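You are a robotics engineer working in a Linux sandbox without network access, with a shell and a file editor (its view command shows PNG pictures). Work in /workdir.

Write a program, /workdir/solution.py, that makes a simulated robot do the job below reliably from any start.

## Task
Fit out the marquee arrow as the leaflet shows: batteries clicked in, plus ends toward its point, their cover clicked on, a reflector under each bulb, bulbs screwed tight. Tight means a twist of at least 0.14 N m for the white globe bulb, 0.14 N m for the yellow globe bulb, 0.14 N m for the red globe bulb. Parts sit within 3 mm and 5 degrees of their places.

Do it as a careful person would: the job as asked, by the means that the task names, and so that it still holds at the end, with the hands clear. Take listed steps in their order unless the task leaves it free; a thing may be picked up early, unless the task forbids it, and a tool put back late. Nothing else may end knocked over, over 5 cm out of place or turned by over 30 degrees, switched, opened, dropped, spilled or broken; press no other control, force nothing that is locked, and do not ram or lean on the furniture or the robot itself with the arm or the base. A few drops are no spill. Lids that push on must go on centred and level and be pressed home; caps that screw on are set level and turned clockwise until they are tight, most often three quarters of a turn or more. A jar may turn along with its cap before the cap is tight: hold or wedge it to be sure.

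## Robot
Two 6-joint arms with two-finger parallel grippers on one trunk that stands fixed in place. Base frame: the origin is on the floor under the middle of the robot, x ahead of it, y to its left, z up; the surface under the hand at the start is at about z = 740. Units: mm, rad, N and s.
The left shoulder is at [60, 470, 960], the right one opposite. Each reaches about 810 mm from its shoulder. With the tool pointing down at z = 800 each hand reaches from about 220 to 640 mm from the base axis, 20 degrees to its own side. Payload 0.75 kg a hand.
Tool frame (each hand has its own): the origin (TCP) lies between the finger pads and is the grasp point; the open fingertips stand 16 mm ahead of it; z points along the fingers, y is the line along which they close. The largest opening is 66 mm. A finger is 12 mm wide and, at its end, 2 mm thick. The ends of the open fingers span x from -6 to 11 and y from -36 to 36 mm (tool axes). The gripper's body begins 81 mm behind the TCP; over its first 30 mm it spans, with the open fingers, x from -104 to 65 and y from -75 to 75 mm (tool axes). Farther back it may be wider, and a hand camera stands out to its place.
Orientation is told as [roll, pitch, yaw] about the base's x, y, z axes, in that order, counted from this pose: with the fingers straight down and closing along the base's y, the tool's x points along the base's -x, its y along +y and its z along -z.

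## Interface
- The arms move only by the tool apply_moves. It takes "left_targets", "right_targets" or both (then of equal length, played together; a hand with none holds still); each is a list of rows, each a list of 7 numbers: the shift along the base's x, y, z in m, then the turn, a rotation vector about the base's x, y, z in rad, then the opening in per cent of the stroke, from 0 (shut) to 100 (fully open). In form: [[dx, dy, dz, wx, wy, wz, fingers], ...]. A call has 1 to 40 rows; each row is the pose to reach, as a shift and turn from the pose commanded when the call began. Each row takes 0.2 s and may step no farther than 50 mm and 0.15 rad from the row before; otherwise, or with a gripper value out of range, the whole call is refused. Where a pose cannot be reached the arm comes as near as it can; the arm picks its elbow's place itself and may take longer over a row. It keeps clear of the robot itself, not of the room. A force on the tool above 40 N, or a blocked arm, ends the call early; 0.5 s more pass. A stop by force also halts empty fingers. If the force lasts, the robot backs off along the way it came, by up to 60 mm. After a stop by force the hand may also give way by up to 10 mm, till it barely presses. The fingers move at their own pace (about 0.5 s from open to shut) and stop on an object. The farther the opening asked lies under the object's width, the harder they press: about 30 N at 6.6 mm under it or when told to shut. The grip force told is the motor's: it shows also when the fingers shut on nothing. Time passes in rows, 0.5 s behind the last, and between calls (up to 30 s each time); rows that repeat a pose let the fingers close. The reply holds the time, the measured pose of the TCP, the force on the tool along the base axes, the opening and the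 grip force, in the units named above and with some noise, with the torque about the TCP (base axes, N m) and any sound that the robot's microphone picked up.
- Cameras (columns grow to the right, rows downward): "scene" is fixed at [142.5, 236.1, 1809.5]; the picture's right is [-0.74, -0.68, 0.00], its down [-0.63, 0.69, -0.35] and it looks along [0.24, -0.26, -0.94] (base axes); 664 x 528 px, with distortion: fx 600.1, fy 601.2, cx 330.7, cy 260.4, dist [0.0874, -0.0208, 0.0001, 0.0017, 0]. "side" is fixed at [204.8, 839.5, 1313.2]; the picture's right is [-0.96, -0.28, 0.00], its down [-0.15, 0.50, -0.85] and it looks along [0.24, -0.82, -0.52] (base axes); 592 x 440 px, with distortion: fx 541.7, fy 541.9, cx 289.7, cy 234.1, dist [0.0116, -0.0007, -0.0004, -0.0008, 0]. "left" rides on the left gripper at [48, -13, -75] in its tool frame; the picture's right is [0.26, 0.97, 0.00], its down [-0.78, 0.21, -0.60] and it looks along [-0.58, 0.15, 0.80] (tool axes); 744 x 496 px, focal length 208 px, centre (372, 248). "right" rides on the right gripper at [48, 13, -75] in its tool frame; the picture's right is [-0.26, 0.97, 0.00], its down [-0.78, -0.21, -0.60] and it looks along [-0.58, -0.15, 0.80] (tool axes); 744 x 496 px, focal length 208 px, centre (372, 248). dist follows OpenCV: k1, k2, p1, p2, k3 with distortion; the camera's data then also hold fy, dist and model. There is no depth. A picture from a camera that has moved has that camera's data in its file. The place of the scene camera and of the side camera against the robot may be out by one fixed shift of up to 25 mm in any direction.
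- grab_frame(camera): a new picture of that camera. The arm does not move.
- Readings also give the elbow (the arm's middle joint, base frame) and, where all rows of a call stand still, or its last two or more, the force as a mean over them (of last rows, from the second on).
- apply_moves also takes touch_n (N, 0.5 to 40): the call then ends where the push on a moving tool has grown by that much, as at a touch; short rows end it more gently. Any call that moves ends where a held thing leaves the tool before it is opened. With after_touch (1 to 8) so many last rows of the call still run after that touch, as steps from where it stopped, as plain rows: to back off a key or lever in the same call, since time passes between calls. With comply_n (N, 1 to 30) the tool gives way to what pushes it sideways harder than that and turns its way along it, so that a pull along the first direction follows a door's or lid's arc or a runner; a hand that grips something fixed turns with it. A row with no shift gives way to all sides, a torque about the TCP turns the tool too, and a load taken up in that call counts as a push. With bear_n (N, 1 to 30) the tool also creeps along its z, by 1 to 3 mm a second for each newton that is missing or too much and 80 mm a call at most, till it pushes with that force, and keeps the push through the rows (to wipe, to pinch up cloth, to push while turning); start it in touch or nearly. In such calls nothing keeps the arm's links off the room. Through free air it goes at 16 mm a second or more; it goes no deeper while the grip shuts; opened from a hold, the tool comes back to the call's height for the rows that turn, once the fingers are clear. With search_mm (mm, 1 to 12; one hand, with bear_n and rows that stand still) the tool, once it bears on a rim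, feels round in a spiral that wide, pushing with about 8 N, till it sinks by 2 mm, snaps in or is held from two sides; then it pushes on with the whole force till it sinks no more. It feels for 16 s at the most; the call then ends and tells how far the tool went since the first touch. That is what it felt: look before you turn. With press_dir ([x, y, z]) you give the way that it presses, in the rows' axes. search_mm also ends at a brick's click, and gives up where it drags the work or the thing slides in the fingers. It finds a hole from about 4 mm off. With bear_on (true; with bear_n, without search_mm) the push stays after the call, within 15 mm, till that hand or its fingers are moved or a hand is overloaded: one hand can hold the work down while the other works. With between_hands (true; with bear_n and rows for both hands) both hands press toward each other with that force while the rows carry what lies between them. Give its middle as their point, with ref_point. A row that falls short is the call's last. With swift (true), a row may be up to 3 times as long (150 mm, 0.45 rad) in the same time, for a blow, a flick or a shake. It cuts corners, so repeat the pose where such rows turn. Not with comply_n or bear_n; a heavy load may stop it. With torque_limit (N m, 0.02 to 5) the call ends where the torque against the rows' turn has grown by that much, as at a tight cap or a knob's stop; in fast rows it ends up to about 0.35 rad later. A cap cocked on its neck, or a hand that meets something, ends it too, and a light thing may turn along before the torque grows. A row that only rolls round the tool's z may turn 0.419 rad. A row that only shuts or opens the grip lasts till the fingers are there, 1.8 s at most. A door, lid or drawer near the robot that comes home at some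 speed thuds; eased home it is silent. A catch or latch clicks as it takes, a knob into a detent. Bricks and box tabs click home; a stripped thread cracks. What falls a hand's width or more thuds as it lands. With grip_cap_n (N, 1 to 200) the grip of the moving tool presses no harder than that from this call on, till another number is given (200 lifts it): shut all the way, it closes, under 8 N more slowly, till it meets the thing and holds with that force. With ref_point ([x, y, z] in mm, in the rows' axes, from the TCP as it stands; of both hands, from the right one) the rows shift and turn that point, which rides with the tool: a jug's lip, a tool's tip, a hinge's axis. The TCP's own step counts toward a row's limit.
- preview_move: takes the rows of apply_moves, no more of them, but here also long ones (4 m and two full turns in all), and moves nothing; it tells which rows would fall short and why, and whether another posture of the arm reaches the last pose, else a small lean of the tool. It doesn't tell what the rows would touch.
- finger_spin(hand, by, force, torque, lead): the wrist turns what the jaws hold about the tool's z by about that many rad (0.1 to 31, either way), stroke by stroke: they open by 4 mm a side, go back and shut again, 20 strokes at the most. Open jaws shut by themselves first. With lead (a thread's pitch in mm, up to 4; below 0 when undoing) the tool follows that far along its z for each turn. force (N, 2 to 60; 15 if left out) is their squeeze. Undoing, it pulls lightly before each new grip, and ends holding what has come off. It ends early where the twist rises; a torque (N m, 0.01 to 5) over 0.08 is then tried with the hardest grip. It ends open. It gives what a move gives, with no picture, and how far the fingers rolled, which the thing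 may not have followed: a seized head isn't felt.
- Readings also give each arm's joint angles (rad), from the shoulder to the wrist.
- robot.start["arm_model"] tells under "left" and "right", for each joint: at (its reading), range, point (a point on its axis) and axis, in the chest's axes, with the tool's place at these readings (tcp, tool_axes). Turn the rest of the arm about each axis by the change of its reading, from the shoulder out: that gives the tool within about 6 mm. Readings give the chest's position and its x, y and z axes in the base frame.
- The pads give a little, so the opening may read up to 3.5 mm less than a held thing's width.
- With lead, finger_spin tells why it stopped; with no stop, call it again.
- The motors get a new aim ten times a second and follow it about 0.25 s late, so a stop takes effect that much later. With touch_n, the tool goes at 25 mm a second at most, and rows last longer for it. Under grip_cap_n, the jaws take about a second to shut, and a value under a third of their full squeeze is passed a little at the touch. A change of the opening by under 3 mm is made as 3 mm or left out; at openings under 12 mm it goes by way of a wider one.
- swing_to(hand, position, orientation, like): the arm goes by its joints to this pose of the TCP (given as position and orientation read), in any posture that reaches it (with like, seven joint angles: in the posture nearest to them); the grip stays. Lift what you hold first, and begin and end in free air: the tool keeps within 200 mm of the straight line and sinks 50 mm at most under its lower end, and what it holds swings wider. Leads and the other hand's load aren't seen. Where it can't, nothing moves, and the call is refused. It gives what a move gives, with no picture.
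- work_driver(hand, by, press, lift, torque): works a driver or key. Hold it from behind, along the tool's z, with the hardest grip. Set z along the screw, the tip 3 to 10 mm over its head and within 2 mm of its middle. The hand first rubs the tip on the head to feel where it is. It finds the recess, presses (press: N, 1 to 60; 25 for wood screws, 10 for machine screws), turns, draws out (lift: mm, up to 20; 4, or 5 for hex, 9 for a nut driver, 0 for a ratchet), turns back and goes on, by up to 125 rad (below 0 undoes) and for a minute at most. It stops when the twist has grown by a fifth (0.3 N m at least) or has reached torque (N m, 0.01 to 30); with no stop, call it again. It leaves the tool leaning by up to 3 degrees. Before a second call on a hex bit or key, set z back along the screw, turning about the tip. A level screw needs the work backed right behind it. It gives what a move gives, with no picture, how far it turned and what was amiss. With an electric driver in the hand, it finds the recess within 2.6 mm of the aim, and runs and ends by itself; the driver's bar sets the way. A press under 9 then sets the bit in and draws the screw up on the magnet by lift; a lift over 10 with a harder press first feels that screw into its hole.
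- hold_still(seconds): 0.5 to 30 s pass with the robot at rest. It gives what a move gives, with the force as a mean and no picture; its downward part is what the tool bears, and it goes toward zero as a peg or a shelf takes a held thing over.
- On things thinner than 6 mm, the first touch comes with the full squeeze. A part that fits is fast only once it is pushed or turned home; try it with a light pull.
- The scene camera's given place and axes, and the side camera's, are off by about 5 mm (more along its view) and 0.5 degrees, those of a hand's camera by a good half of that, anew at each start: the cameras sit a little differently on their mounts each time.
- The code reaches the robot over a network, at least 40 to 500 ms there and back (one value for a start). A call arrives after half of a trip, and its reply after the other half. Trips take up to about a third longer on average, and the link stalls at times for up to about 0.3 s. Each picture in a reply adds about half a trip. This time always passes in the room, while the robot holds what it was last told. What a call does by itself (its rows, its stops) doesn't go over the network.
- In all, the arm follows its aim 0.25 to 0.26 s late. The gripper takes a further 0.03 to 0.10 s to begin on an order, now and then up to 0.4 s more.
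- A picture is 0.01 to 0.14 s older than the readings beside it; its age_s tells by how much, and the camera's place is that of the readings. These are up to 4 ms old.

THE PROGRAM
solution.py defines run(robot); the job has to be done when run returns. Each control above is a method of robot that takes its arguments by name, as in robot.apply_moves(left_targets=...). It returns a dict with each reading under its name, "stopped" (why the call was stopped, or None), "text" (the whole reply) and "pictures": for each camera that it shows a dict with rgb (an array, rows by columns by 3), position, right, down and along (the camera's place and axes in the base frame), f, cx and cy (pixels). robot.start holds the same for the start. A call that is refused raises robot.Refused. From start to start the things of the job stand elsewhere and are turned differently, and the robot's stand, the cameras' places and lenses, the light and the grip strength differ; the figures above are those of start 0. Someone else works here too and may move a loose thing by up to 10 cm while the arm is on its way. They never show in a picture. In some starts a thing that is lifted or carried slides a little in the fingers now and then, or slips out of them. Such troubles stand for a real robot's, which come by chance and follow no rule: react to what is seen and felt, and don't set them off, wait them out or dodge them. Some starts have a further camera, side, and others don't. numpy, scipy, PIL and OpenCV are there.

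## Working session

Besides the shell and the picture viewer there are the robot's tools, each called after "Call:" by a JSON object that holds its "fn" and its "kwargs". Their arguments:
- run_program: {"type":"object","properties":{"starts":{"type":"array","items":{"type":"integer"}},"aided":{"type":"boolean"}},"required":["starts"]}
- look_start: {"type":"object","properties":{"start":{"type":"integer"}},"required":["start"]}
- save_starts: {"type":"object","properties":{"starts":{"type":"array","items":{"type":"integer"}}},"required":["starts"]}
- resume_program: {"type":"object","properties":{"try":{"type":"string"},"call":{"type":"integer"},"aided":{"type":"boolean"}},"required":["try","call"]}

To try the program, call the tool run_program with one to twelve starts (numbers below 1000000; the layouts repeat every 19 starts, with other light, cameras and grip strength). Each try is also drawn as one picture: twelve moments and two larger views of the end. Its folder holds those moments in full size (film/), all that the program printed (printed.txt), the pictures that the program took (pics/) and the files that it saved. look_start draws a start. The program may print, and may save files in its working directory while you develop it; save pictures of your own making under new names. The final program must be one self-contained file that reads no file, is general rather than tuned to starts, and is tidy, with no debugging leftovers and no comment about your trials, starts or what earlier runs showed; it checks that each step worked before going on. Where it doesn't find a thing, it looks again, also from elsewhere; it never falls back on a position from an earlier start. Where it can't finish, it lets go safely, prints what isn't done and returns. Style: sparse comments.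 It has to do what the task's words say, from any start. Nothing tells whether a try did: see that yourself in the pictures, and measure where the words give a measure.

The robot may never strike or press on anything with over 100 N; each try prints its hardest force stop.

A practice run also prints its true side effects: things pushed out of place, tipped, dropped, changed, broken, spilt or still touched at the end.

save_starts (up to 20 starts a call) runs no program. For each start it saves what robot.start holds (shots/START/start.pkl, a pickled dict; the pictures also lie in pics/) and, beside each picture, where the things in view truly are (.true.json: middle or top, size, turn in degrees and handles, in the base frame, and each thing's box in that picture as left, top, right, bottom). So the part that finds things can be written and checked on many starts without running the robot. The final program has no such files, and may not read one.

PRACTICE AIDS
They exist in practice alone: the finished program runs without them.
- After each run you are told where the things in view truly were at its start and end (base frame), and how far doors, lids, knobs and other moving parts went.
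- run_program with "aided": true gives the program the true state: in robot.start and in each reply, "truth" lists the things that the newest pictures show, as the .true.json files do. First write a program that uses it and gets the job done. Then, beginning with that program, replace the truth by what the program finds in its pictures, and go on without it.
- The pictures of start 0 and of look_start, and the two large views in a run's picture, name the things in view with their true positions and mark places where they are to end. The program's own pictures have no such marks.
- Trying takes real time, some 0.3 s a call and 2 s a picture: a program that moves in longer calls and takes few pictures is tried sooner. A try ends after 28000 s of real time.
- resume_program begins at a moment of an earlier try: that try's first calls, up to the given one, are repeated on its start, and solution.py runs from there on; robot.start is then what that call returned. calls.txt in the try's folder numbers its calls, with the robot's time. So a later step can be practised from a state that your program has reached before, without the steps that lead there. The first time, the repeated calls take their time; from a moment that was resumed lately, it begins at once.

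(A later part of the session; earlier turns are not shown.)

```bash
cd /workdir; cat src/f_bench.py src/d_parts.py
```

```text
# --------------------------------------------------------------- the bench

BATTERY_SEAT, COVER_SEAT, BULB_SEAT, THREAD, PITCH = 15.0, 16.0, 48.0, 9.0, 3.0
RACK, IN_RACK = (70, 100, 45), RACK_TOP + 25
MARGIN = 0.06  # room kept under a point of the hand, per mm that it lies from the tool's origin
ALL_WAYS = unit(np.array(list(np.ndindex(3, 3, 3))) - 1.0)
LYING = Pose([0, 0, 0], rot_y(math.pi / 2))
# Balls, as x, y, z and radius in its own frame, that together hold a part.
BALLS = {'battery': [[0, 0, z, 7.5] for z in range(-20, 21, 5)],
         'reflector': [[r * math.cos(a), r * math.sin(a), z, 5] for a in ROUND[::2] for r, z in ((20, 12), (12, 5))],
         'cover': ([[x, y, 4, 6] for x in range(-28, 29, 7) for y in range(-24, 25, 8)]
                   + [[x, 0, 15, 6] for x in range(-10, 11, 5)]),
         **dict.fromkeys(BULBS, [[0, 0, 0, GLOBE], [0, 0, -19, 9.5], [0, 0, -27, 6.5], [0, 0, -32, 6.5]])}


class Part:
    def __init__(self, kind, pose, eye=None, score=1.0):
        self.kind, self.pose, self.eye, self.score = kind, pose, eye, score

    def near(self, pose, within):
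        return norm((self.pose.p - pose.p)[:2]) < within

    def in_line(self, pose, within):
        """Whether that pose lies on the line of sight along which the part was seen."""
        return norm(np.cross(unit(self.pose.p - self.eye), pose.p - self.eye)) < within

    @property
    def surface(self):
        balls = self.balls
        return np.vstack([balls[:, :3] + balls[:, 3:] * way for way in ALL_WAYS])

    @property
    def balls(self):
        balls = np.array(BALLS[self.kind], float)
        return np.c_[self.pose(balls[:, :3]), balls[:, 3]]


class Awkward(Trouble):
    """The held part has to be laid down and taken anew."""


class Missing(Trouble):
    def __init__(self, part, complaint='is not where it was seen'):
        super().__init__(f'the {part.kind} {complaint}')
        self.part = part


@lru_cache(None)
def gripper_points(opening):
    """Points on the fingers, the gripper's body and the camera, in the tool frame."""
    points = []
    for back in (0, 3, 7, 12, 18, 25, 33, 42, 52, 65, 85):
        for x in np.linspace(max(-1.6 - 0.36 * back, -27), min(8 + 0.2 * back + 0.5 * max(0, back - 50), 27), 3):
            for y in (0.1 * back, min(2.4 + 0.426 * back, 28)):
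                points += [[x, side * (opening / 2 + y), FINGERTIP - back] for side in (1, -1)]
    points += [[x, y, -81] for x in np.linspace(-104, 65, 12) for y in np.linspace(-75, 75, 11) if min(abs(x), abs(y)) < 46]
    points += [[x, y, -111] for x in (-108, 70) for y in np.linspace(-45, 45, 7)]
    return np.array(points + [[x, y, -68] for x in (40, 60) for y in (-28, -14, 0, 14, 28)])


def cells(points):
    """Columns and rows of points in the maps."""
    return ((np.asarray(points)[..., :2] - GRID[0, 0]) / PIXEL)[..., ::-1]


def stamp(heights, corners, top, filled=True):
    layer, polygon = np.zeros_like(heights), [np.int32(cells(corners) * 16)]
    if filled:
        cv2.fillPoly(layer, polygon, top, shift=4)
    else:
        cv2.polylines(layer, polygon, True, top, 2, shift=4)
    np.maximum(heights, layer, out=heights)


def stamp_ball(heights, centre, radius):
    column, row = cells(centre).round().astype(int)
    window = slice(max(row - 12, 0), max(row + 13, 0)), slice(max(column - 12, 0), max(column + 13, 0))
    rise = radius ** 2 - ((GRID[window] - centre[:2]) ** 2).sum(-1)
    heights[window] = np.maximum(heights[window], (centre[2] + np.sqrt(np.abs(rise))) * (rise > 0))


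def widened(heights, margin):
    size = 2 * round(margin / PIXEL) + 1
    return cv2.dilate(heights, cv2.getStructuringElement(cv2.MORPH_ELLIPSE, (size, size)))


def headroom(heights, poses, points):
    """For each pose, how far the lowest of the points that ride on it is above what lies under it."""
    world = np.einsum('nij,kj->nki', [pose.R for pose in poses], points) + np.array([pose.p for pose in poses])[:, None]
    return (world[..., 2] - MARGIN * np.linalg.norm(points, axis=1) - sample(heights, cells(world).round())).min(1)


class Bench:
    """What is known of the table: trays, clutter, the arrow with its fitted parts, and loose parts."""

    def __init__(self, arrow, trays, clutter):
        self.arrow = self.home = arrow
        self.loose, self.fitted, self.begun = [], set(), None
        corners = np.vstack([trays[name](rectangle(*TRAYS[name])) for name in trays] + [arrow(lifted(OUTLINE, 0))])
        self.known = cv2.convexHull(np.float32(corners[:, :2]))[:, 0].astype(float)
        self.inside = np.float32(depth_inside(self.known, GRID))
        clutter = np.uint8((clutter > 0) & (self.inside < -5))
        depth = cv2.distanceTransform(clutter, cv2.DIST_L2, 3) * PIXEL
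        self.clutter = np.float32(TABLE + np.minimum(30 + 1.4 * depth, 150) * clutter)
        self.set_trays(trays)

    def set_trays(self, trays):
        self.trays, self.ground = trays, self.clutter.copy()
        for name, tray in trays.items():
            stamp(self.ground, tray(rectangle(*TRAYS[name])), TRAY_FLOOR)
            stamp(self.ground, tray(rectangle(*np.subtract(TRAYS[name], 2))), TRAY_RIM, filled=False)
        stamp(self.ground, trays['right'](rectangle(*RACK)), RACK_TOP)

    def racked(self, centre):
        """Whether a globe at that point belongs to a bulb that stands in a hole of the rack."""
        return box(RACK[0] - 12, RACK[1] - 12, RACK[2])(*self.trays['right'].inv(centre)[:2]) and abs(centre[2] - IN_RACK) < 4

    @staticmethod
    def seat(kind, k):
        """Where a part belongs, in the arrow's frame."""
        if kind == 'battery':
            return LYING.shifted(HOLDER + [0, (0, SLOT_PITCH, -SLOT_PITCH)[k], BATTERY_SEAT])
        if kind == 'cover':
            return Pose(HOLDER + COVER_SEAT * UP)
        return Pose(SOCKETS[k] + UP * (FLOOR if kind == 'reflector' else BULB_SEAT))

    @property
    def filled(self):
        """The seats that have a part in them, home or not."""
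        return self.fitted | ({self.begun} - {None})

    def ground_at(self, point):
        return float(sample(self.ground, cells([point]).round())[0])

    def serves(self, states, arm, point, reach):
        """Whether the arm can press down on that point of the arrow, in each of the arrow's states."""
        world = placed(states, point)
        near = np.linalg.norm((world - arm.chain.base.p)[..., :2], axis=-1) < reach
        return (near & (world[..., 0] > PLATE_FRONT + 78) & (sample(self.inside, cells(world)) > 0))[..., 0]

    def overhang(self, states):
        """How far each corner of the arrow lies beyond what is known to be table."""
        return -sample(self.inside, cells(placed(states, OUTLINE)))

    def at_home(self, states, within):
        return np.linalg.norm(placed(states, OUTLINE) - placed(state_of(self.home), OUTLINE), axis=-1).max(-1) < within

    def heights(self, without=None, arrow=True, walls=True):
        heights, outline = self.ground.copy(), self.arrow(lifted(OUTLINE, 0))
        parts = [part for part in self.loose if arrow or depth_inside(outline, part.pose.p) < -12]
        if arrow:
            stamp(heights, outline, ARROW_FOOT + FLOOR)
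            stamp(heights, outline, ARROW_FOOT + WALL_TOP * walls, filled=False)
            for half, middle, top in ((29, 0, 8), (8, -21, 22), (8, 21, 22)):
                stamp(heights, self.arrow(rectangle(half, 28.5, HOLDER[0] + middle)), ARROW_FOOT + top)
            for socket in SOCKETS:
                stamp(heights, self.arrow(arc(socket, SOCKET_RADIUS, ROUND, None)[0]), ARROW_FOOT + SOCKET_TOP)
            parts += [Part(kind, self.arrow * self.seat(kind, k)) for kind, k in self.fitted]
        for part in parts:
            if part is not without:
                for ball in part.balls:
                    stamp_ball(heights, ball[:3], ball[3])
        return heights


# -------------------------------------------------------- moving the arrow

RIM = np.vstack([segment(a, b, out, int(norm(b - a) / 12) + 2, None)[0] for a, b, _, out in walls()])
WEIGHT_CENTRE, SAFE_OVERHANG, MOST_OVERHANG = vec(-10, 0, 0), 70, 125


def state_of(arrow):
    return vec(*arrow.p[:2], arrow.yaw)


def placed(states, points):
    """Where points of the arrow lie in each state."""
    x, y, yaw = np.moveaxis(np.asarray(states)[..., None], -2, 0)
    c, s, (u, v) = np.cos(yaw), np.sin(yaw), np.atleast_2d(points).T[:2]
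    return lifted(np.stack([x + c * u - s * v, y + s * u + c * v], -1), TABLE)


def drag_load(before, after):
    """Force and moment about its origin that slide the arrow, per unit of friction, in its own frame."""
    feet = lifted(OUTLINE, 0)
    ways = unit((before.inv * after)(feet) - feet)
    return ways.mean(0), np.cross(feet, ways).mean(0)[2]


class Routes:
    """The ways along which the arrow can slide over the table from where it is. A state is x, y, yaw."""

    STEP = vec(10, 10, math.radians(7.5))
    LEVER = vec(1, 1, 160)

    def __init__(self, bench):
        self.bench, self.start = bench, state_of(bench.arrow)
        blocked = (bench.heights(arrow=False) > TABLE + 1) | (GRID[..., 0] < PLATE_FRONT - 10)
        blocked |= bench.inside < np.where(GRID[..., 0] > bench.known[:, 0].mean(), -60, -MOST_OVERHANG)
        self.gaps = cv2.distanceTransform(np.uint8(~blocked), cv2.DIST_L2, 5) * PIXEL - 1
        self.least = min(6.0, float(self.gap(self.start)) - 2)
        counts = vec(30, 24, 24).astype(int)
        axes = [np.arange(-n, n + (k < 2)) for k, n in enumerate(counts)]
        self.states = self.start + np.stack(np.meshgrid(*axes, indexing='ij'), -1) * self.STEP
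        gap = np.stack([self.gap(states) for states in self.states])
        beyond = np.stack([bench.overhang(states).max(-1) for states in self.states]) - SAFE_OVERHANG
        toll = np.where(gap >= self.least, 1 + (np.maximum(0, 25 - gap) / 9) ** 2 + np.maximum(0, beyond) / 12, np.inf)
        toll[[0, -1]] = toll[:, [0, -1]] = np.inf
        index, links = np.arange(toll.size).reshape(toll.shape), []
        for step in np.array(list(np.ndindex(3, 3, 3))[14:]) - 1:
            cost = norm(step * self.STEP * self.LEVER) * (toll + np.roll(toll, step, (0, 1, 2))) / 2
            links.append([a[np.isfinite(cost)] for a in (cost, index, np.roll(index, step, (0, 1, 2)))])
        cost, a, b = (np.concatenate(column) for column in zip(*links))
        self.links = np.r_[cost, cost], np.r_[a, b], np.r_[b, a]
        self.states, self.toll = self.states.reshape(-1, 3), toll.ravel()
        self.costs, self.before = self.spread(np.where(index == index[tuple(counts)], 0, np.inf).ravel())

    def spread(self, prices):
        """For each state the least sum of a way's cost and the price at its end; and the next state on it."""
        count, ends, (cost, a, b) = len(prices), np.flatnonzero(np.isfinite(prices)), self.links
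        graph = csr_matrix((np.r_[cost, prices[ends] + 1], (np.r_[a, np.full(len(ends), count)], np.r_[b, ends])),
                           shape=(count + 1,) * 2)
        return [column[:count] for column in csgraph.dijkstra(graph, indices=count, return_predecessors=True)]

    def gap(self, states):
        """The arrow's distance from other things; below zero where it might tip off the table."""
        held = sample(self.bench.inside, cells(placed(states, WEIGHT_CENTRE)))[..., 0] > 25
        return np.where(held, sample(self.gaps, cells(placed(states, RIM))).min(-1), -99)

    def toward(self, goals):
        """Corners of the way to the first of some sets of states, with an eye on the later ones."""
        prices = np.zeros(len(self.states))
        for goal in goals[:0:-1]:
            if np.isfinite(self.costs[goal]).any():
                prices = np.where(goal, prices + 3 * self.toll, np.inf)
                prices = np.minimum(prices, self.spread(prices)[0] + 250)
        total = np.where(goals[0], self.costs + prices + 10 * self.toll, np.inf)
        if not np.isfinite(total.min()):
            raise Trouble('the arrow cannot be slid into reach')
        way = [int(np.argmin(total))]
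        while self.before[way[-1]] < len(total):
            way.append(self.before[way[-1]])
        way = self.states[way[::-1]]
        way[:, 2] = np.unwrap(way[:, 2])
        gaps, corners, k = self.gap(way), [way[0]], 0
        while k < len(way) - 1:
            k = next(n for n in range(len(way) - 1, k, -1) if n == k + 1 or self.direct(way[k:n + 1], gaps[k:n + 1]))
            corners.append(way[k])
        return corners

    def direct(self, way, gaps):
        wanted = np.minimum(np.interp(np.linspace(0, 1, 40), np.linspace(0, 1, len(gaps)), gaps) - 3, 16)
        return bool((self.gap(np.linspace(way[0], way[-1], 40)) >= np.maximum(wanted, self.least - 1)).all())


# --------------------------------------------------------------- the parts
# Frames: battery, z to its plus end from its middle; bulb, z away from its base from the
# globe's middle; reflector and cover, z up from the foot, the cover's x along its handle.

GLOBE, BULB_LENGTH = 20.0, 38.0
GLOBE_BALL = np.array([[0, 0, 0, GLOBE]])
ROUND = np.linspace(0, 2 * math.pi, 36, endpoint=False)


def flanks(eye, radius, low, high, count, feature):
    """The two straight outlines of a cylinder along z, and the angles that face the eye."""
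    facing, half = heading(eye), math.acos(min(1, radius / max(norm(eye[:2]), 1e-6)))
    radials = [rot_z(facing + side * half)[:, 0] for side in (1, -1)]
    lines = [segment(radius * r + low * UP, radius * r + high * UP, r, count, feature) for r in radials]
    return lines, facing + half * np.linspace(-0.75, 0.75, 7)


def battery_model(eye):
    green, facing = flanks(eye, 6.8, -22, 6, 10, 'green')
    white, _ = flanks(eye, 6.9, 11, 21, 4, 'any')
    ends = [arc(z * UP, 6.9, facing, feature, 0, up)
            for z, feature, up in ((8.2, 'green', 1), (-25, 'green', -1), (23.5, 'any', 1))]
    return merged(green + white + ends)


def reflector_model(eye):
    return [arc(16 * UP, 24.1, ROUND, 'silver'), arc(3 * UP, 10, ROUND[::2], 'sheen', -1)]


def seated_reflector_model(eye):
    """Round its socket, a reflector mirrors it and looks dark within its rim."""
    return [arc(16 * UP, 24.1, ROUND, 'sheen'), arc(16 * UP, 22.4, ROUND, 'dark')]


def cover_model(eye):
    parts = []
    for s in (1, -1):
        z = 0 if s * eye[0] > 32.5 else 8.4
        parts += [segment([32.5 * s, -25, z], [32.5 * s, 25, z], [s, 0, 0], 14, 'dark'),
                  segment([-28, 28.3 * s, 8.4], [28, 28.3 * s, 8.4], [0, s, 0], 14, 'any')]
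        if s * eye[0] > 23:
            parts.append(segment([15 * s, -4, 19.6], [15 * s, 4, 19.6], [s, 0, 0], 4, 'bright'))
        if s * eye[1] > 13:
            parts.append(segment([-13, 5.1 * s, 19.6], [13, 5.1 * s, 19.6], [0, s, 0], 8, 'bright'))
    return merged(parts)


def globe_model(eye):
    d = norm(eye)
    radius = GLOBE * math.sqrt(max(0.01, 1 - (GLOBE / d) ** 2))
    places, tangents, outward, feature = arc(UP * GLOBE ** 2 / d, radius, ROUND, 'any')
    R = turn_onto(UP, eye).T
    return [(places @ R, tangents @ R, outward @ R, feature)]


def bulb_model(eye):
    (places, tangents, outward, _), = globe_model(eye)
    bare = -outward[:, 2] < 0.8 * norm(unit(eye)[:2]) + 1.5 * max(0, unit(eye)[2] - 0.75)
    neck, facing = flanks(eye, 8.9, -19.5, -24, 4, 'any')
    base, _ = flanks(eye, 5.8, -26.5, -34, 5, 'any')
    stem = merged(neck + base + [arc(-24.7 * UP, 8.9, facing, 'any', 0, -1)])[0]
    return merged([(places[bare], tangents[bare], outward[bare], 'any'), visible(stem, eye, GLOBE_BALL)])


def disc(radius, step=1.25):
    steps = np.arange(-int(radius / step), int(radius / step) + 1) * step
    return np.array([[x, y, 0] for x in steps for y in steps if math.hypot(x, y) <= radius])


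def locate(views, model, guesses, shifts, spread):
    """The best fit of a model at one of some poses, moved by one of some shifts."""
    candidates = []
    for pose in guesses:
        scores = 0
        for view in views:
            for places, tangents, outward, feature in model(pose.inv(view.pose.p)):
                scores += view.edginess(pose(places) + shifts[:, None], tangents @ pose.R.T, outward @ pose.R.T, feature).sum(1)
        candidates += [(scores[k], pose.shifted(shifts[k])) for k in np.argsort(-scores)[:2]]
    candidates.sort(key=lambda c: -c[0])
    fits = [Fit(views, model, pose, spread, (5, 3, 2, 2)) for _, pose in candidates[:4]]
    return max(fits, key=lambda fit: fit.count)


def all_directions(count):
    k = np.arange(count) + 0.5
    z = 1 - 2 * k / count
    return np.c_[np.sqrt(1 - z * z)[:, None] * np.c_[np.cos(2.39996 * k), np.sin(2.39996 * k)], z]


AXES = all_directions(4000)


def axis_scores(views, centre, axes=AXES):
    """How well each direction from a bulb's base to its globe explains the pictures; 0 if the base is hidden."""
    axes = axes[:, None]
    outline = np.array([(depth, side * radius) for side in (1, -1) for depth, radius in
                        ((20, 8.9), (22, 8.9), (24, 8.9), (27, 5.8), (29.5, 5.8), (32, 5.8), (34, 5.8))])
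    neck = np.array([(depth, side) for depth in (19, 21.5, 24) for side in (-6, -2, 2, 6)])
    base = np.array([(depth, side) for depth in (28, 31, 34, 37) for side in (-3, 0, 3)])
    scores = np.zeros(len(axes))
    for view in views:
        eye = view.pose.p - centre
        ring = centre + 0.7 * globe_model(eye)[0][0]
        if not view.sees(ring).any():
            continue
        own = np.median(sample(view.rgb, view.project(ring[view.sees(ring)])), 0) + 8
        sideways = unit(np.cross(axes, eye))

        def at(spots):
            points = sideways * spots[:, 1:] - axes * spots[:, :1]
            beside = np.linalg.norm(np.cross(unit(points - eye), eye), axis=-1) > GLOBE + 0.7
            seen = view.sees(centre + points) & in_sight(points, eye, GLOBE_BALL)
            return centre + points, seen & beside, seen & ~beside

        def alike(points):
            colours = sample(view.rgb, view.project(points)) + 8
            hue = np.linalg.norm(unit(colours) - unit(own), axis=-1)
            shade = np.minimum(np.log(colours.sum(-1) / own.sum()), 0)
            return np.exp(-(hue / 0.12) ** 2 - (shade / 0.4) ** 2)

        points, beside, before = at(outline)
        scores += ((view.edginess(points, axes, sideways, 'any') - 0.3) * (beside | before)).sum(1)
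        points, beside, _ = at(neck)
        scores += ((alike(points) - 0.5) * beside).sum(1)
        points, beside, before = at(base)
        ribs = np.abs(view.edginess(points, sideways, axes, 'bright'))
        scores += ((0.5 - alike(points)) * before + (ribs - 0.25) * (beside | before)).sum(1)
    return scores
```

```bash
cd /workdir; cat src/a_core.py
```

```text
"""Fits out the marquee arrow: batteries, cover, reflectors, bulbs."""
import copy
import itertools
import math
import re
from collections import namedtuple
from functools import cached_property, lru_cache

import cv2
import numpy as np
from scipy.optimize import least_squares
from scipy.sparse import csgraph, csr_matrix
from scipy.spatial.transform import Rotation

from harness import P, checkpoint, tb  #D
cv2.setNumThreads(1)

TABLE = 740.0
UP = np.array([0.0, 0.0, 1.0])
DOWNWARD = np.diag([-1.0, 1.0, -1.0])
STROKE, FINGERTIP = 66.0, 16.0
PLATE_FRONT, PLATE_TOP = 177.0, 834.0  # the plate that the arms stand on


class Trouble(Exception):
    """A step did not work."""


# ---------------------------------------------------------------- geometry

def vec(*values):
    return np.array(values, float)


def norm(v):
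    return float(np.linalg.norm(v))


def unit(v):
    return v / (np.linalg.norm(v, axis=-1, keepdims=True) + 1e-12)


def rot(v):
    return cv2.Rodrigues(np.asarray(v, float))[0]


def rotvec(R):
    return Rotation.from_matrix(R).as_rotvec()


def rot_y(a):
    c, s = math.cos(a), math.sin(a)
    return np.array([[c, 0, s], [0, 1, 0], [-s, 0, c]])


def rot_z(a):
    c, s = math.cos(a), math.sin(a)
    return np.array([[c, -s, 0], [s, c, 0], [0, 0, 1]])


def wrap(a):
    return (a + math.pi) % (2 * math.pi) - math.pi


def heading(v):
    return math.atan2(v[1], v[0])


def angle(a, b):
    return math.acos(np.clip(unit(a) @ unit(b), -1, 1))


def turn_onto(a, b):
    """The least rotation that takes direction a to direction b."""
    return rot(unit(np.cross(a, b)) * angle(a, b))


def framed(z, x):
    """The rotation with that z axis whose x axis is nearest to x."""
    y = unit(np.cross(z, x))
    return np.c_[np.cross(y, z), y, z]


class Pose:
    def __init__(self, p, R=None):
        self.p = np.array(p, float)
        self.R = np.eye(3) if R is None else R

    def __mul__(self, other):
        return Pose(self.p + self.R @ other.p, self.R @ other.R)

    def __call__(self, points):
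        return np.asarray(points, float) @ self.R.T + self.p

    @property
    def inv(self):
        return Pose(-self.R.T @ self.p, self.R.T)

    @property
    def yaw(self):
        return heading(self.R[:, 0])

    def shifted(self, d):
        return Pose(self.p + d, self.R)

    def nudged(self, x):
        return Pose(self.p + x[:3], rot(x[3:]) @ self.R)

    def minus(self, other):
        return np.r_[self.p - other.p, rotvec(self.R @ other.R.T)]


def flat(x, y, yaw, z=TABLE):
    return Pose([x, y, z], rot_z(yaw))


def pointing(p, yaw, lean=0.0):
    """Tool pose, fingers down, that leans toward its yaw about the closing line."""
    return Pose(p, rot_z(yaw) @ rot_y(-lean) @ DOWNWARD)


# -------------------------------------------------------------------- arms

class Chain:
    """Kinematics of one arm. Errors: 6 joint zeros, 3 shifts, 2 tilts, 3 lengths."""

    def __init__(self, model, chest, errors=np.zeros(14)):
        self.model, self.chest = model, chest
        points = np.array(model['point'])
        upper = points[3] - points[1]
        hand = np.array(model['tcp']) - points[5]
        side = model['axis'][0][2]
        self.signs = vec(side, 1, 1, side, 1, side)
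        self.bend = math.atan2(norm(upper[:2]), upper[2]) - model['at'][1]
        self.lengths = vec(norm(upper), norm(points[5] - points[3]), norm(hand)) + errors[11:]
        self.zeros = errors[:6]
        self.base = Pose(chest + points[1] + errors[6:9], rot(np.r_[errors[9:11], 0]))
        self.limits = np.delete(model['range'], 2, 0)

    def frames(self, q):
        q = q + self.zeros
        waist = self.base.R @ rot_z(q[0])
        elbow = self.base.p + self.lengths[0] * (waist @ rot_y(q[1] + self.bend))[:, 2]
        forearm = waist @ rot_y(q[1] + q[2]) @ rot_z(q[3])
        wrist = elbow + self.lengths[1] * forearm[:, 2]
        R = forearm @ rot_y(q[4]) @ rot_z(q[5])
        points = [self.base.p, self.base.p, elbow, wrist, wrist, wrist]
        axes = [waist[:, 2], waist[:, 1], waist[:, 1], forearm[:, 2], forearm[:, 1], R[:, 2]]
        return Pose(wrist + self.lengths[2] * R[:, 2], R), np.array(points), np.array(axes)

    def pose(self, q):
        return self.frames(q)[0]

    def jacobian(self, q):
        tool, points, axes = self.frames(q)
        return np.vstack([np.cross(axes, tool.p - points).T, axes.T])

    def span(self, tool):
        return norm(tool.p - self.lengths[2] * tool.R[:, 2] - self.base.p)

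    def joints(self, tool, slack=1e-6):
        """Elbow-up joint angles; out of reach the arm is stretched toward the pose."""
        tool = self.base.inv * tool
        a, b, c = self.lengths
        w = tool.p - c * tool.R[:, 2]
        d = min(norm(w), a + b - slack)
        q0 = heading(w)
        inner = math.acos(np.clip((a * a + d * d - b * b) / (2 * a * d), -1, 1))
        q1 = math.atan2(norm(w[:2]), w[2]) - inner - self.bend
        q2 = math.acos(np.clip((d * d - a * a - b * b) / (2 * a * b), -1, 1)) + self.bend
        M = (rot_z(q0) @ rot_y(q1 + q2)).T @ tool.R
        wrist = heading(M[:, 2]), math.acos(np.clip(M[2, 2], -1, 1)), math.atan2(M[2, 1], -M[2, 0])
        return vec(q0, q1, q2, *wrist) - self.zeros


class Arm:
    """Moves one arm in calibrated space and makes up for its joints' friction."""

    STIFFNESS = vec(150, 235, 235, 20, 20, 10)
    NOISE = vec(1.2, 2.0, 2.5, 4.0, 3.5, 4.0) * 1e-3
    SPAN = 594.0

    def __init__(self, robot, name):
        start = robot.start
        self.robot, self.name = robot, name
        self.side = 1 if name == 'left' else -1
        self.nominal = self.chain = Chain(start['arm_model'][name], np.array(start['chest position']))
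        along = unit(vec(-0.5766, 0.1528 * self.side, 0.8026))
        right = unit(np.cross(np.cross(along, [0.256 * self.side, 0.9667, 0]), along))
        self.nominal_mount = self.mount = Pose([48.2, -12.75 * self.side, -75.0],
                                               np.c_[right, np.cross(along, right), along])
        self.opening = STROKE
        self.read(start)
        self.command = Pose(self.nominal.pose(self.q).p, DOWNWARD)
        self.aim = self.nominal.joints(self.command)
        self.bias, self.play = np.zeros(6), vec(5.5, 12, 7.5, 2, 1.5, 4) * 1e-3
        self.bias = self.aim - self.aim_for(self.q)
        self.doubt = np.tile(np.diag([0.01, 0.002]) ** 2, (6, 1, 1))
        self.lost, self.clicked, self.held, self.load = False, False, None, np.zeros(6)

    @property
    def tool(self):
        return self.chain.pose(self.q)

    def read(self, reply):
        def get(key):
            return np.array(reply[f'{self.name}_{key}'], float)

        turn = Rotation.from_euler('xyz', get('orientation')).as_matrix()
        self.q = self.nominal.joints(Pose(get('position'), turn @ DOWNWARD))
        self.width = float(get('width'))
        self.force, self.torque = get('wrist_force'), get('torque')
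        self.reply = reply

    def reaches(self, tool, margin=0.0):
        if self.chain.span(tool) > self.SPAN - margin:
            return False
        q = self.chain.joints(tool)
        inside = (q > self.chain.limits[:, 0] + 0.1) & (q < self.chain.limits[:, 1] - 0.1)
        if not (inside.all() and q[4] > 0.3 and abs(q[3]) < 1.5):
            return False
        if tool.p[0] > PLATE_FRONT + 160:
            return True
        points = self.nominal.pose(q)(gripper_points(STROKE))
        return not ((points[:, 0] < PLATE_FRONT + 8) & (points[:, 2] < PLATE_TOP + 8)).any()

    def line(self, q, goal, pace=45.0):
        """Joint rows of an eased straight move from the joints q."""
        start, end = self.chain.pose(q), self.chain.joints(goal, 3.0)
        change = goal.minus(start)
        lean = np.cross(start.R[:, 2], goal.R[:, 2])
        lean = unit(lean) * angle(start.R[:, 2], goal.R[:, 2])
        steps = max(norm(change[:3]) / pace, norm(change[3:]) / 0.14, np.abs(end - q).max() / 0.2)
        count = int(1.3 * steps) + 2
        rows = []
        for t in np.linspace(0, 1, count + 1)[1:]:
            s = t + 0.3 * t * t * (1 - t) * 3 - 0.3 * t * (1 - t) ** 2
            row = self.chain.joints(Pose(start.p + s * change[:3], rot(s * lean) @ start.R), 3.0)
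            row[5] = q[5] + s * (end[5] - q[5])
            rows.append(row)
        return rows

    def stretch(self, q):
        """How much more than usual the arm's own weight loads the shoulder."""
        wrist = self.nominal.frames(q)[1][3] - self.nominal.base.p
        return vec(0, norm(wrist[:2]) / 555 - 0.72, 0, 0, 0, 0)

    def aim_for(self, q, way=0):
        """The motor aims under which the joints, coming that way, stop at q."""
        stretch = self.stretch(q)
        return q + self.bias - 0.04 * stretch + way * (1 + stretch) * self.play

    def aims(self, rows):
        """Motor aims that lead each joint through its friction; and each joint's last way."""
        aims, last, aim, way = [], self.q, self.aim - self.load, np.zeros(6)
        for row in rows:
            moving = np.abs(row - last) > 7e-4
            way = np.where(moving, np.sign(row - last), way)
            aim = np.where(moving, self.aim_for(row, way), aim)
            last = np.where(moving, row, last)
            aims.append(aim)
        return aims, way

    def strain(self, q, force):
        return self.chain.jacobian(q)[:3].T @ force / 1000 / self.STIFFNESS

    def send(self, aims, opening=None, **options):
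        """Plays motor aims, split to the robot's limits; returns why it stopped, if it did."""
        if opening is not None:
            self.opening = min(opening, STROKE)
        rows, last = [], self.aim
        for aim in aims:
            step = self.nominal.pose(aim).minus(self.nominal.pose(last))
            rolls = np.abs(aim - last)[:5].max() < 1e-9
            turn = abs(aim - last)[5] / 0.4 if rolls else norm(step[3:]) / 0.145
            parts = int(max(norm(step[:3]) / 48, turn)) + 1
            rows += [last + (aim - last) * (k + 1) / parts for k in range(parts)]
            last = aim
        while rows:
            targets = []
            for aim in rows[:40]:
                change = self.nominal.pose(aim).minus(self.command)
                if norm(change[3:]) > 2.9:
                    break
                targets.append([*(change[:3] / 1000), *change[3:], 100 * self.opening / STROKE])
            try:
                reply = self.robot.apply_moves(**{self.name + '_targets': targets}, **options)
            except self.robot.Refused as refusal:
                raise Trouble(str(refusal))
            self.aim = rows[len(targets) - 1]
            self.command = self.nominal.pose(self.aim)
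            rows = rows[len(targets):]
            self.read(reply)
            self.clicked |= bool(re.search('heard.*(snap|click)', reply['text']))
            if reply['stopped']:
                self.resync()
                return reply['stopped']
        return None

    def resync(self):
        """Guesses the robot's commanded pose after the robot itself has changed it."""
        self.aim, self.lost, self.load = self.aim_for(self.q), True, np.zeros(6)
        self.command = self.nominal.pose(self.aim)

    def follow(self, rows, opening=None, force=None, **options):
        """Moves through joint rows against a force; with none it learns the joints' sag and friction."""
        before = self.q
        aims, way = self.aims(rows)
        forces = np.broadcast_to(0 if force is None else force, (len(rows), 3))
        loads = np.array([self.strain(row, force) for row, force in zip(rows, forces)])
        self.load = loads[-1]
        stopped = self.send(aims + loads, opening, **options)
        if force is None and not stopped:
            if not self.lost and norm(self.tool.p - self.chain.pose(rows[-1]).p) > 30:
                self.resync()
                return 'the arm fell short'
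            self.learn(way, np.abs(np.array(rows) - before).max(0))
        return stopped

    def learn(self, way, travel):
        if self.lost:
            self.aim, self.lost = self.aim_for(self.q, way), False
            self.command = self.nominal.pose(self.aim)
            self.doubt[:, 0, 0] += (2 * self.NOISE + self.play * (way == 0)) ** 2
            return
        self.doubt[:, 0, 0] += (0.25 * self.NOISE) ** 2 + (0.012 * min(travel[:5].max(), 0.4)) ** 2
        self.doubt[:, 1, 1] += (0.002 * min(travel[:5].max(), 0.4)) ** 2
        surprises = self.aim - self.aim_for(self.q, way)
        for k in np.flatnonzero(way):
            h = vec(1, way[k])
            gain = self.doubt[k] @ h / (h @ self.doubt[k] @ h + self.NOISE[k] ** 2)
            self.bias[k] += gain[0] * surprises[k]
            self.play[k] = max(0, self.play[k] + gain[1] * surprises[k])
            self.doubt[k] -= np.outer(gain, h @ self.doubt[k])

    def move(self, *goals, opening=None, pace=45.0, force=None):
        rows = [self.q]
        for goal in goals:
            rows += self.line(rows[-1], goal, pace)
        stopped = self.follow(rows[1:], opening, force)
        if stopped:
            raise Trouble(stopped)

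    def settle(self, goal, within=0.6, tries=4):
        """Corrects the pose until the tool is within so many mm of the goal."""
        for _ in range(tries):
            error = self.tool.minus(goal)
            if norm(error[:3] * [1, 1, 0.5]) + 30 * norm(error[3:]) < within + 0.15:
                break
            self.move(goal, pace=12.0)

    def bear(self, q, force):
        """Presses with a force from where the joints q would put the tool."""
        self.load = self.strain(q, force)
        aim = self.aim_for(q) + self.load
        return self.send([(self.aim + aim) / 2, aim])

    def relax(self):
        return self.bear(self.q, np.zeros(3))

    def grip(self, opening, force=200):
        self.send([self.aim] * 2, opening, grip_cap_n=force)

    def look(self):
        picture = self.robot.grab_frame(camera=self.name)['pictures'][self.name]
        view = View(picture)
        self.q = view.q = self.nominal.joints(view.pose * self.nominal_mount.inv)
        view.arm, view.width = self, self.width
        view.pose = self.tool * self.mount
        return view
```

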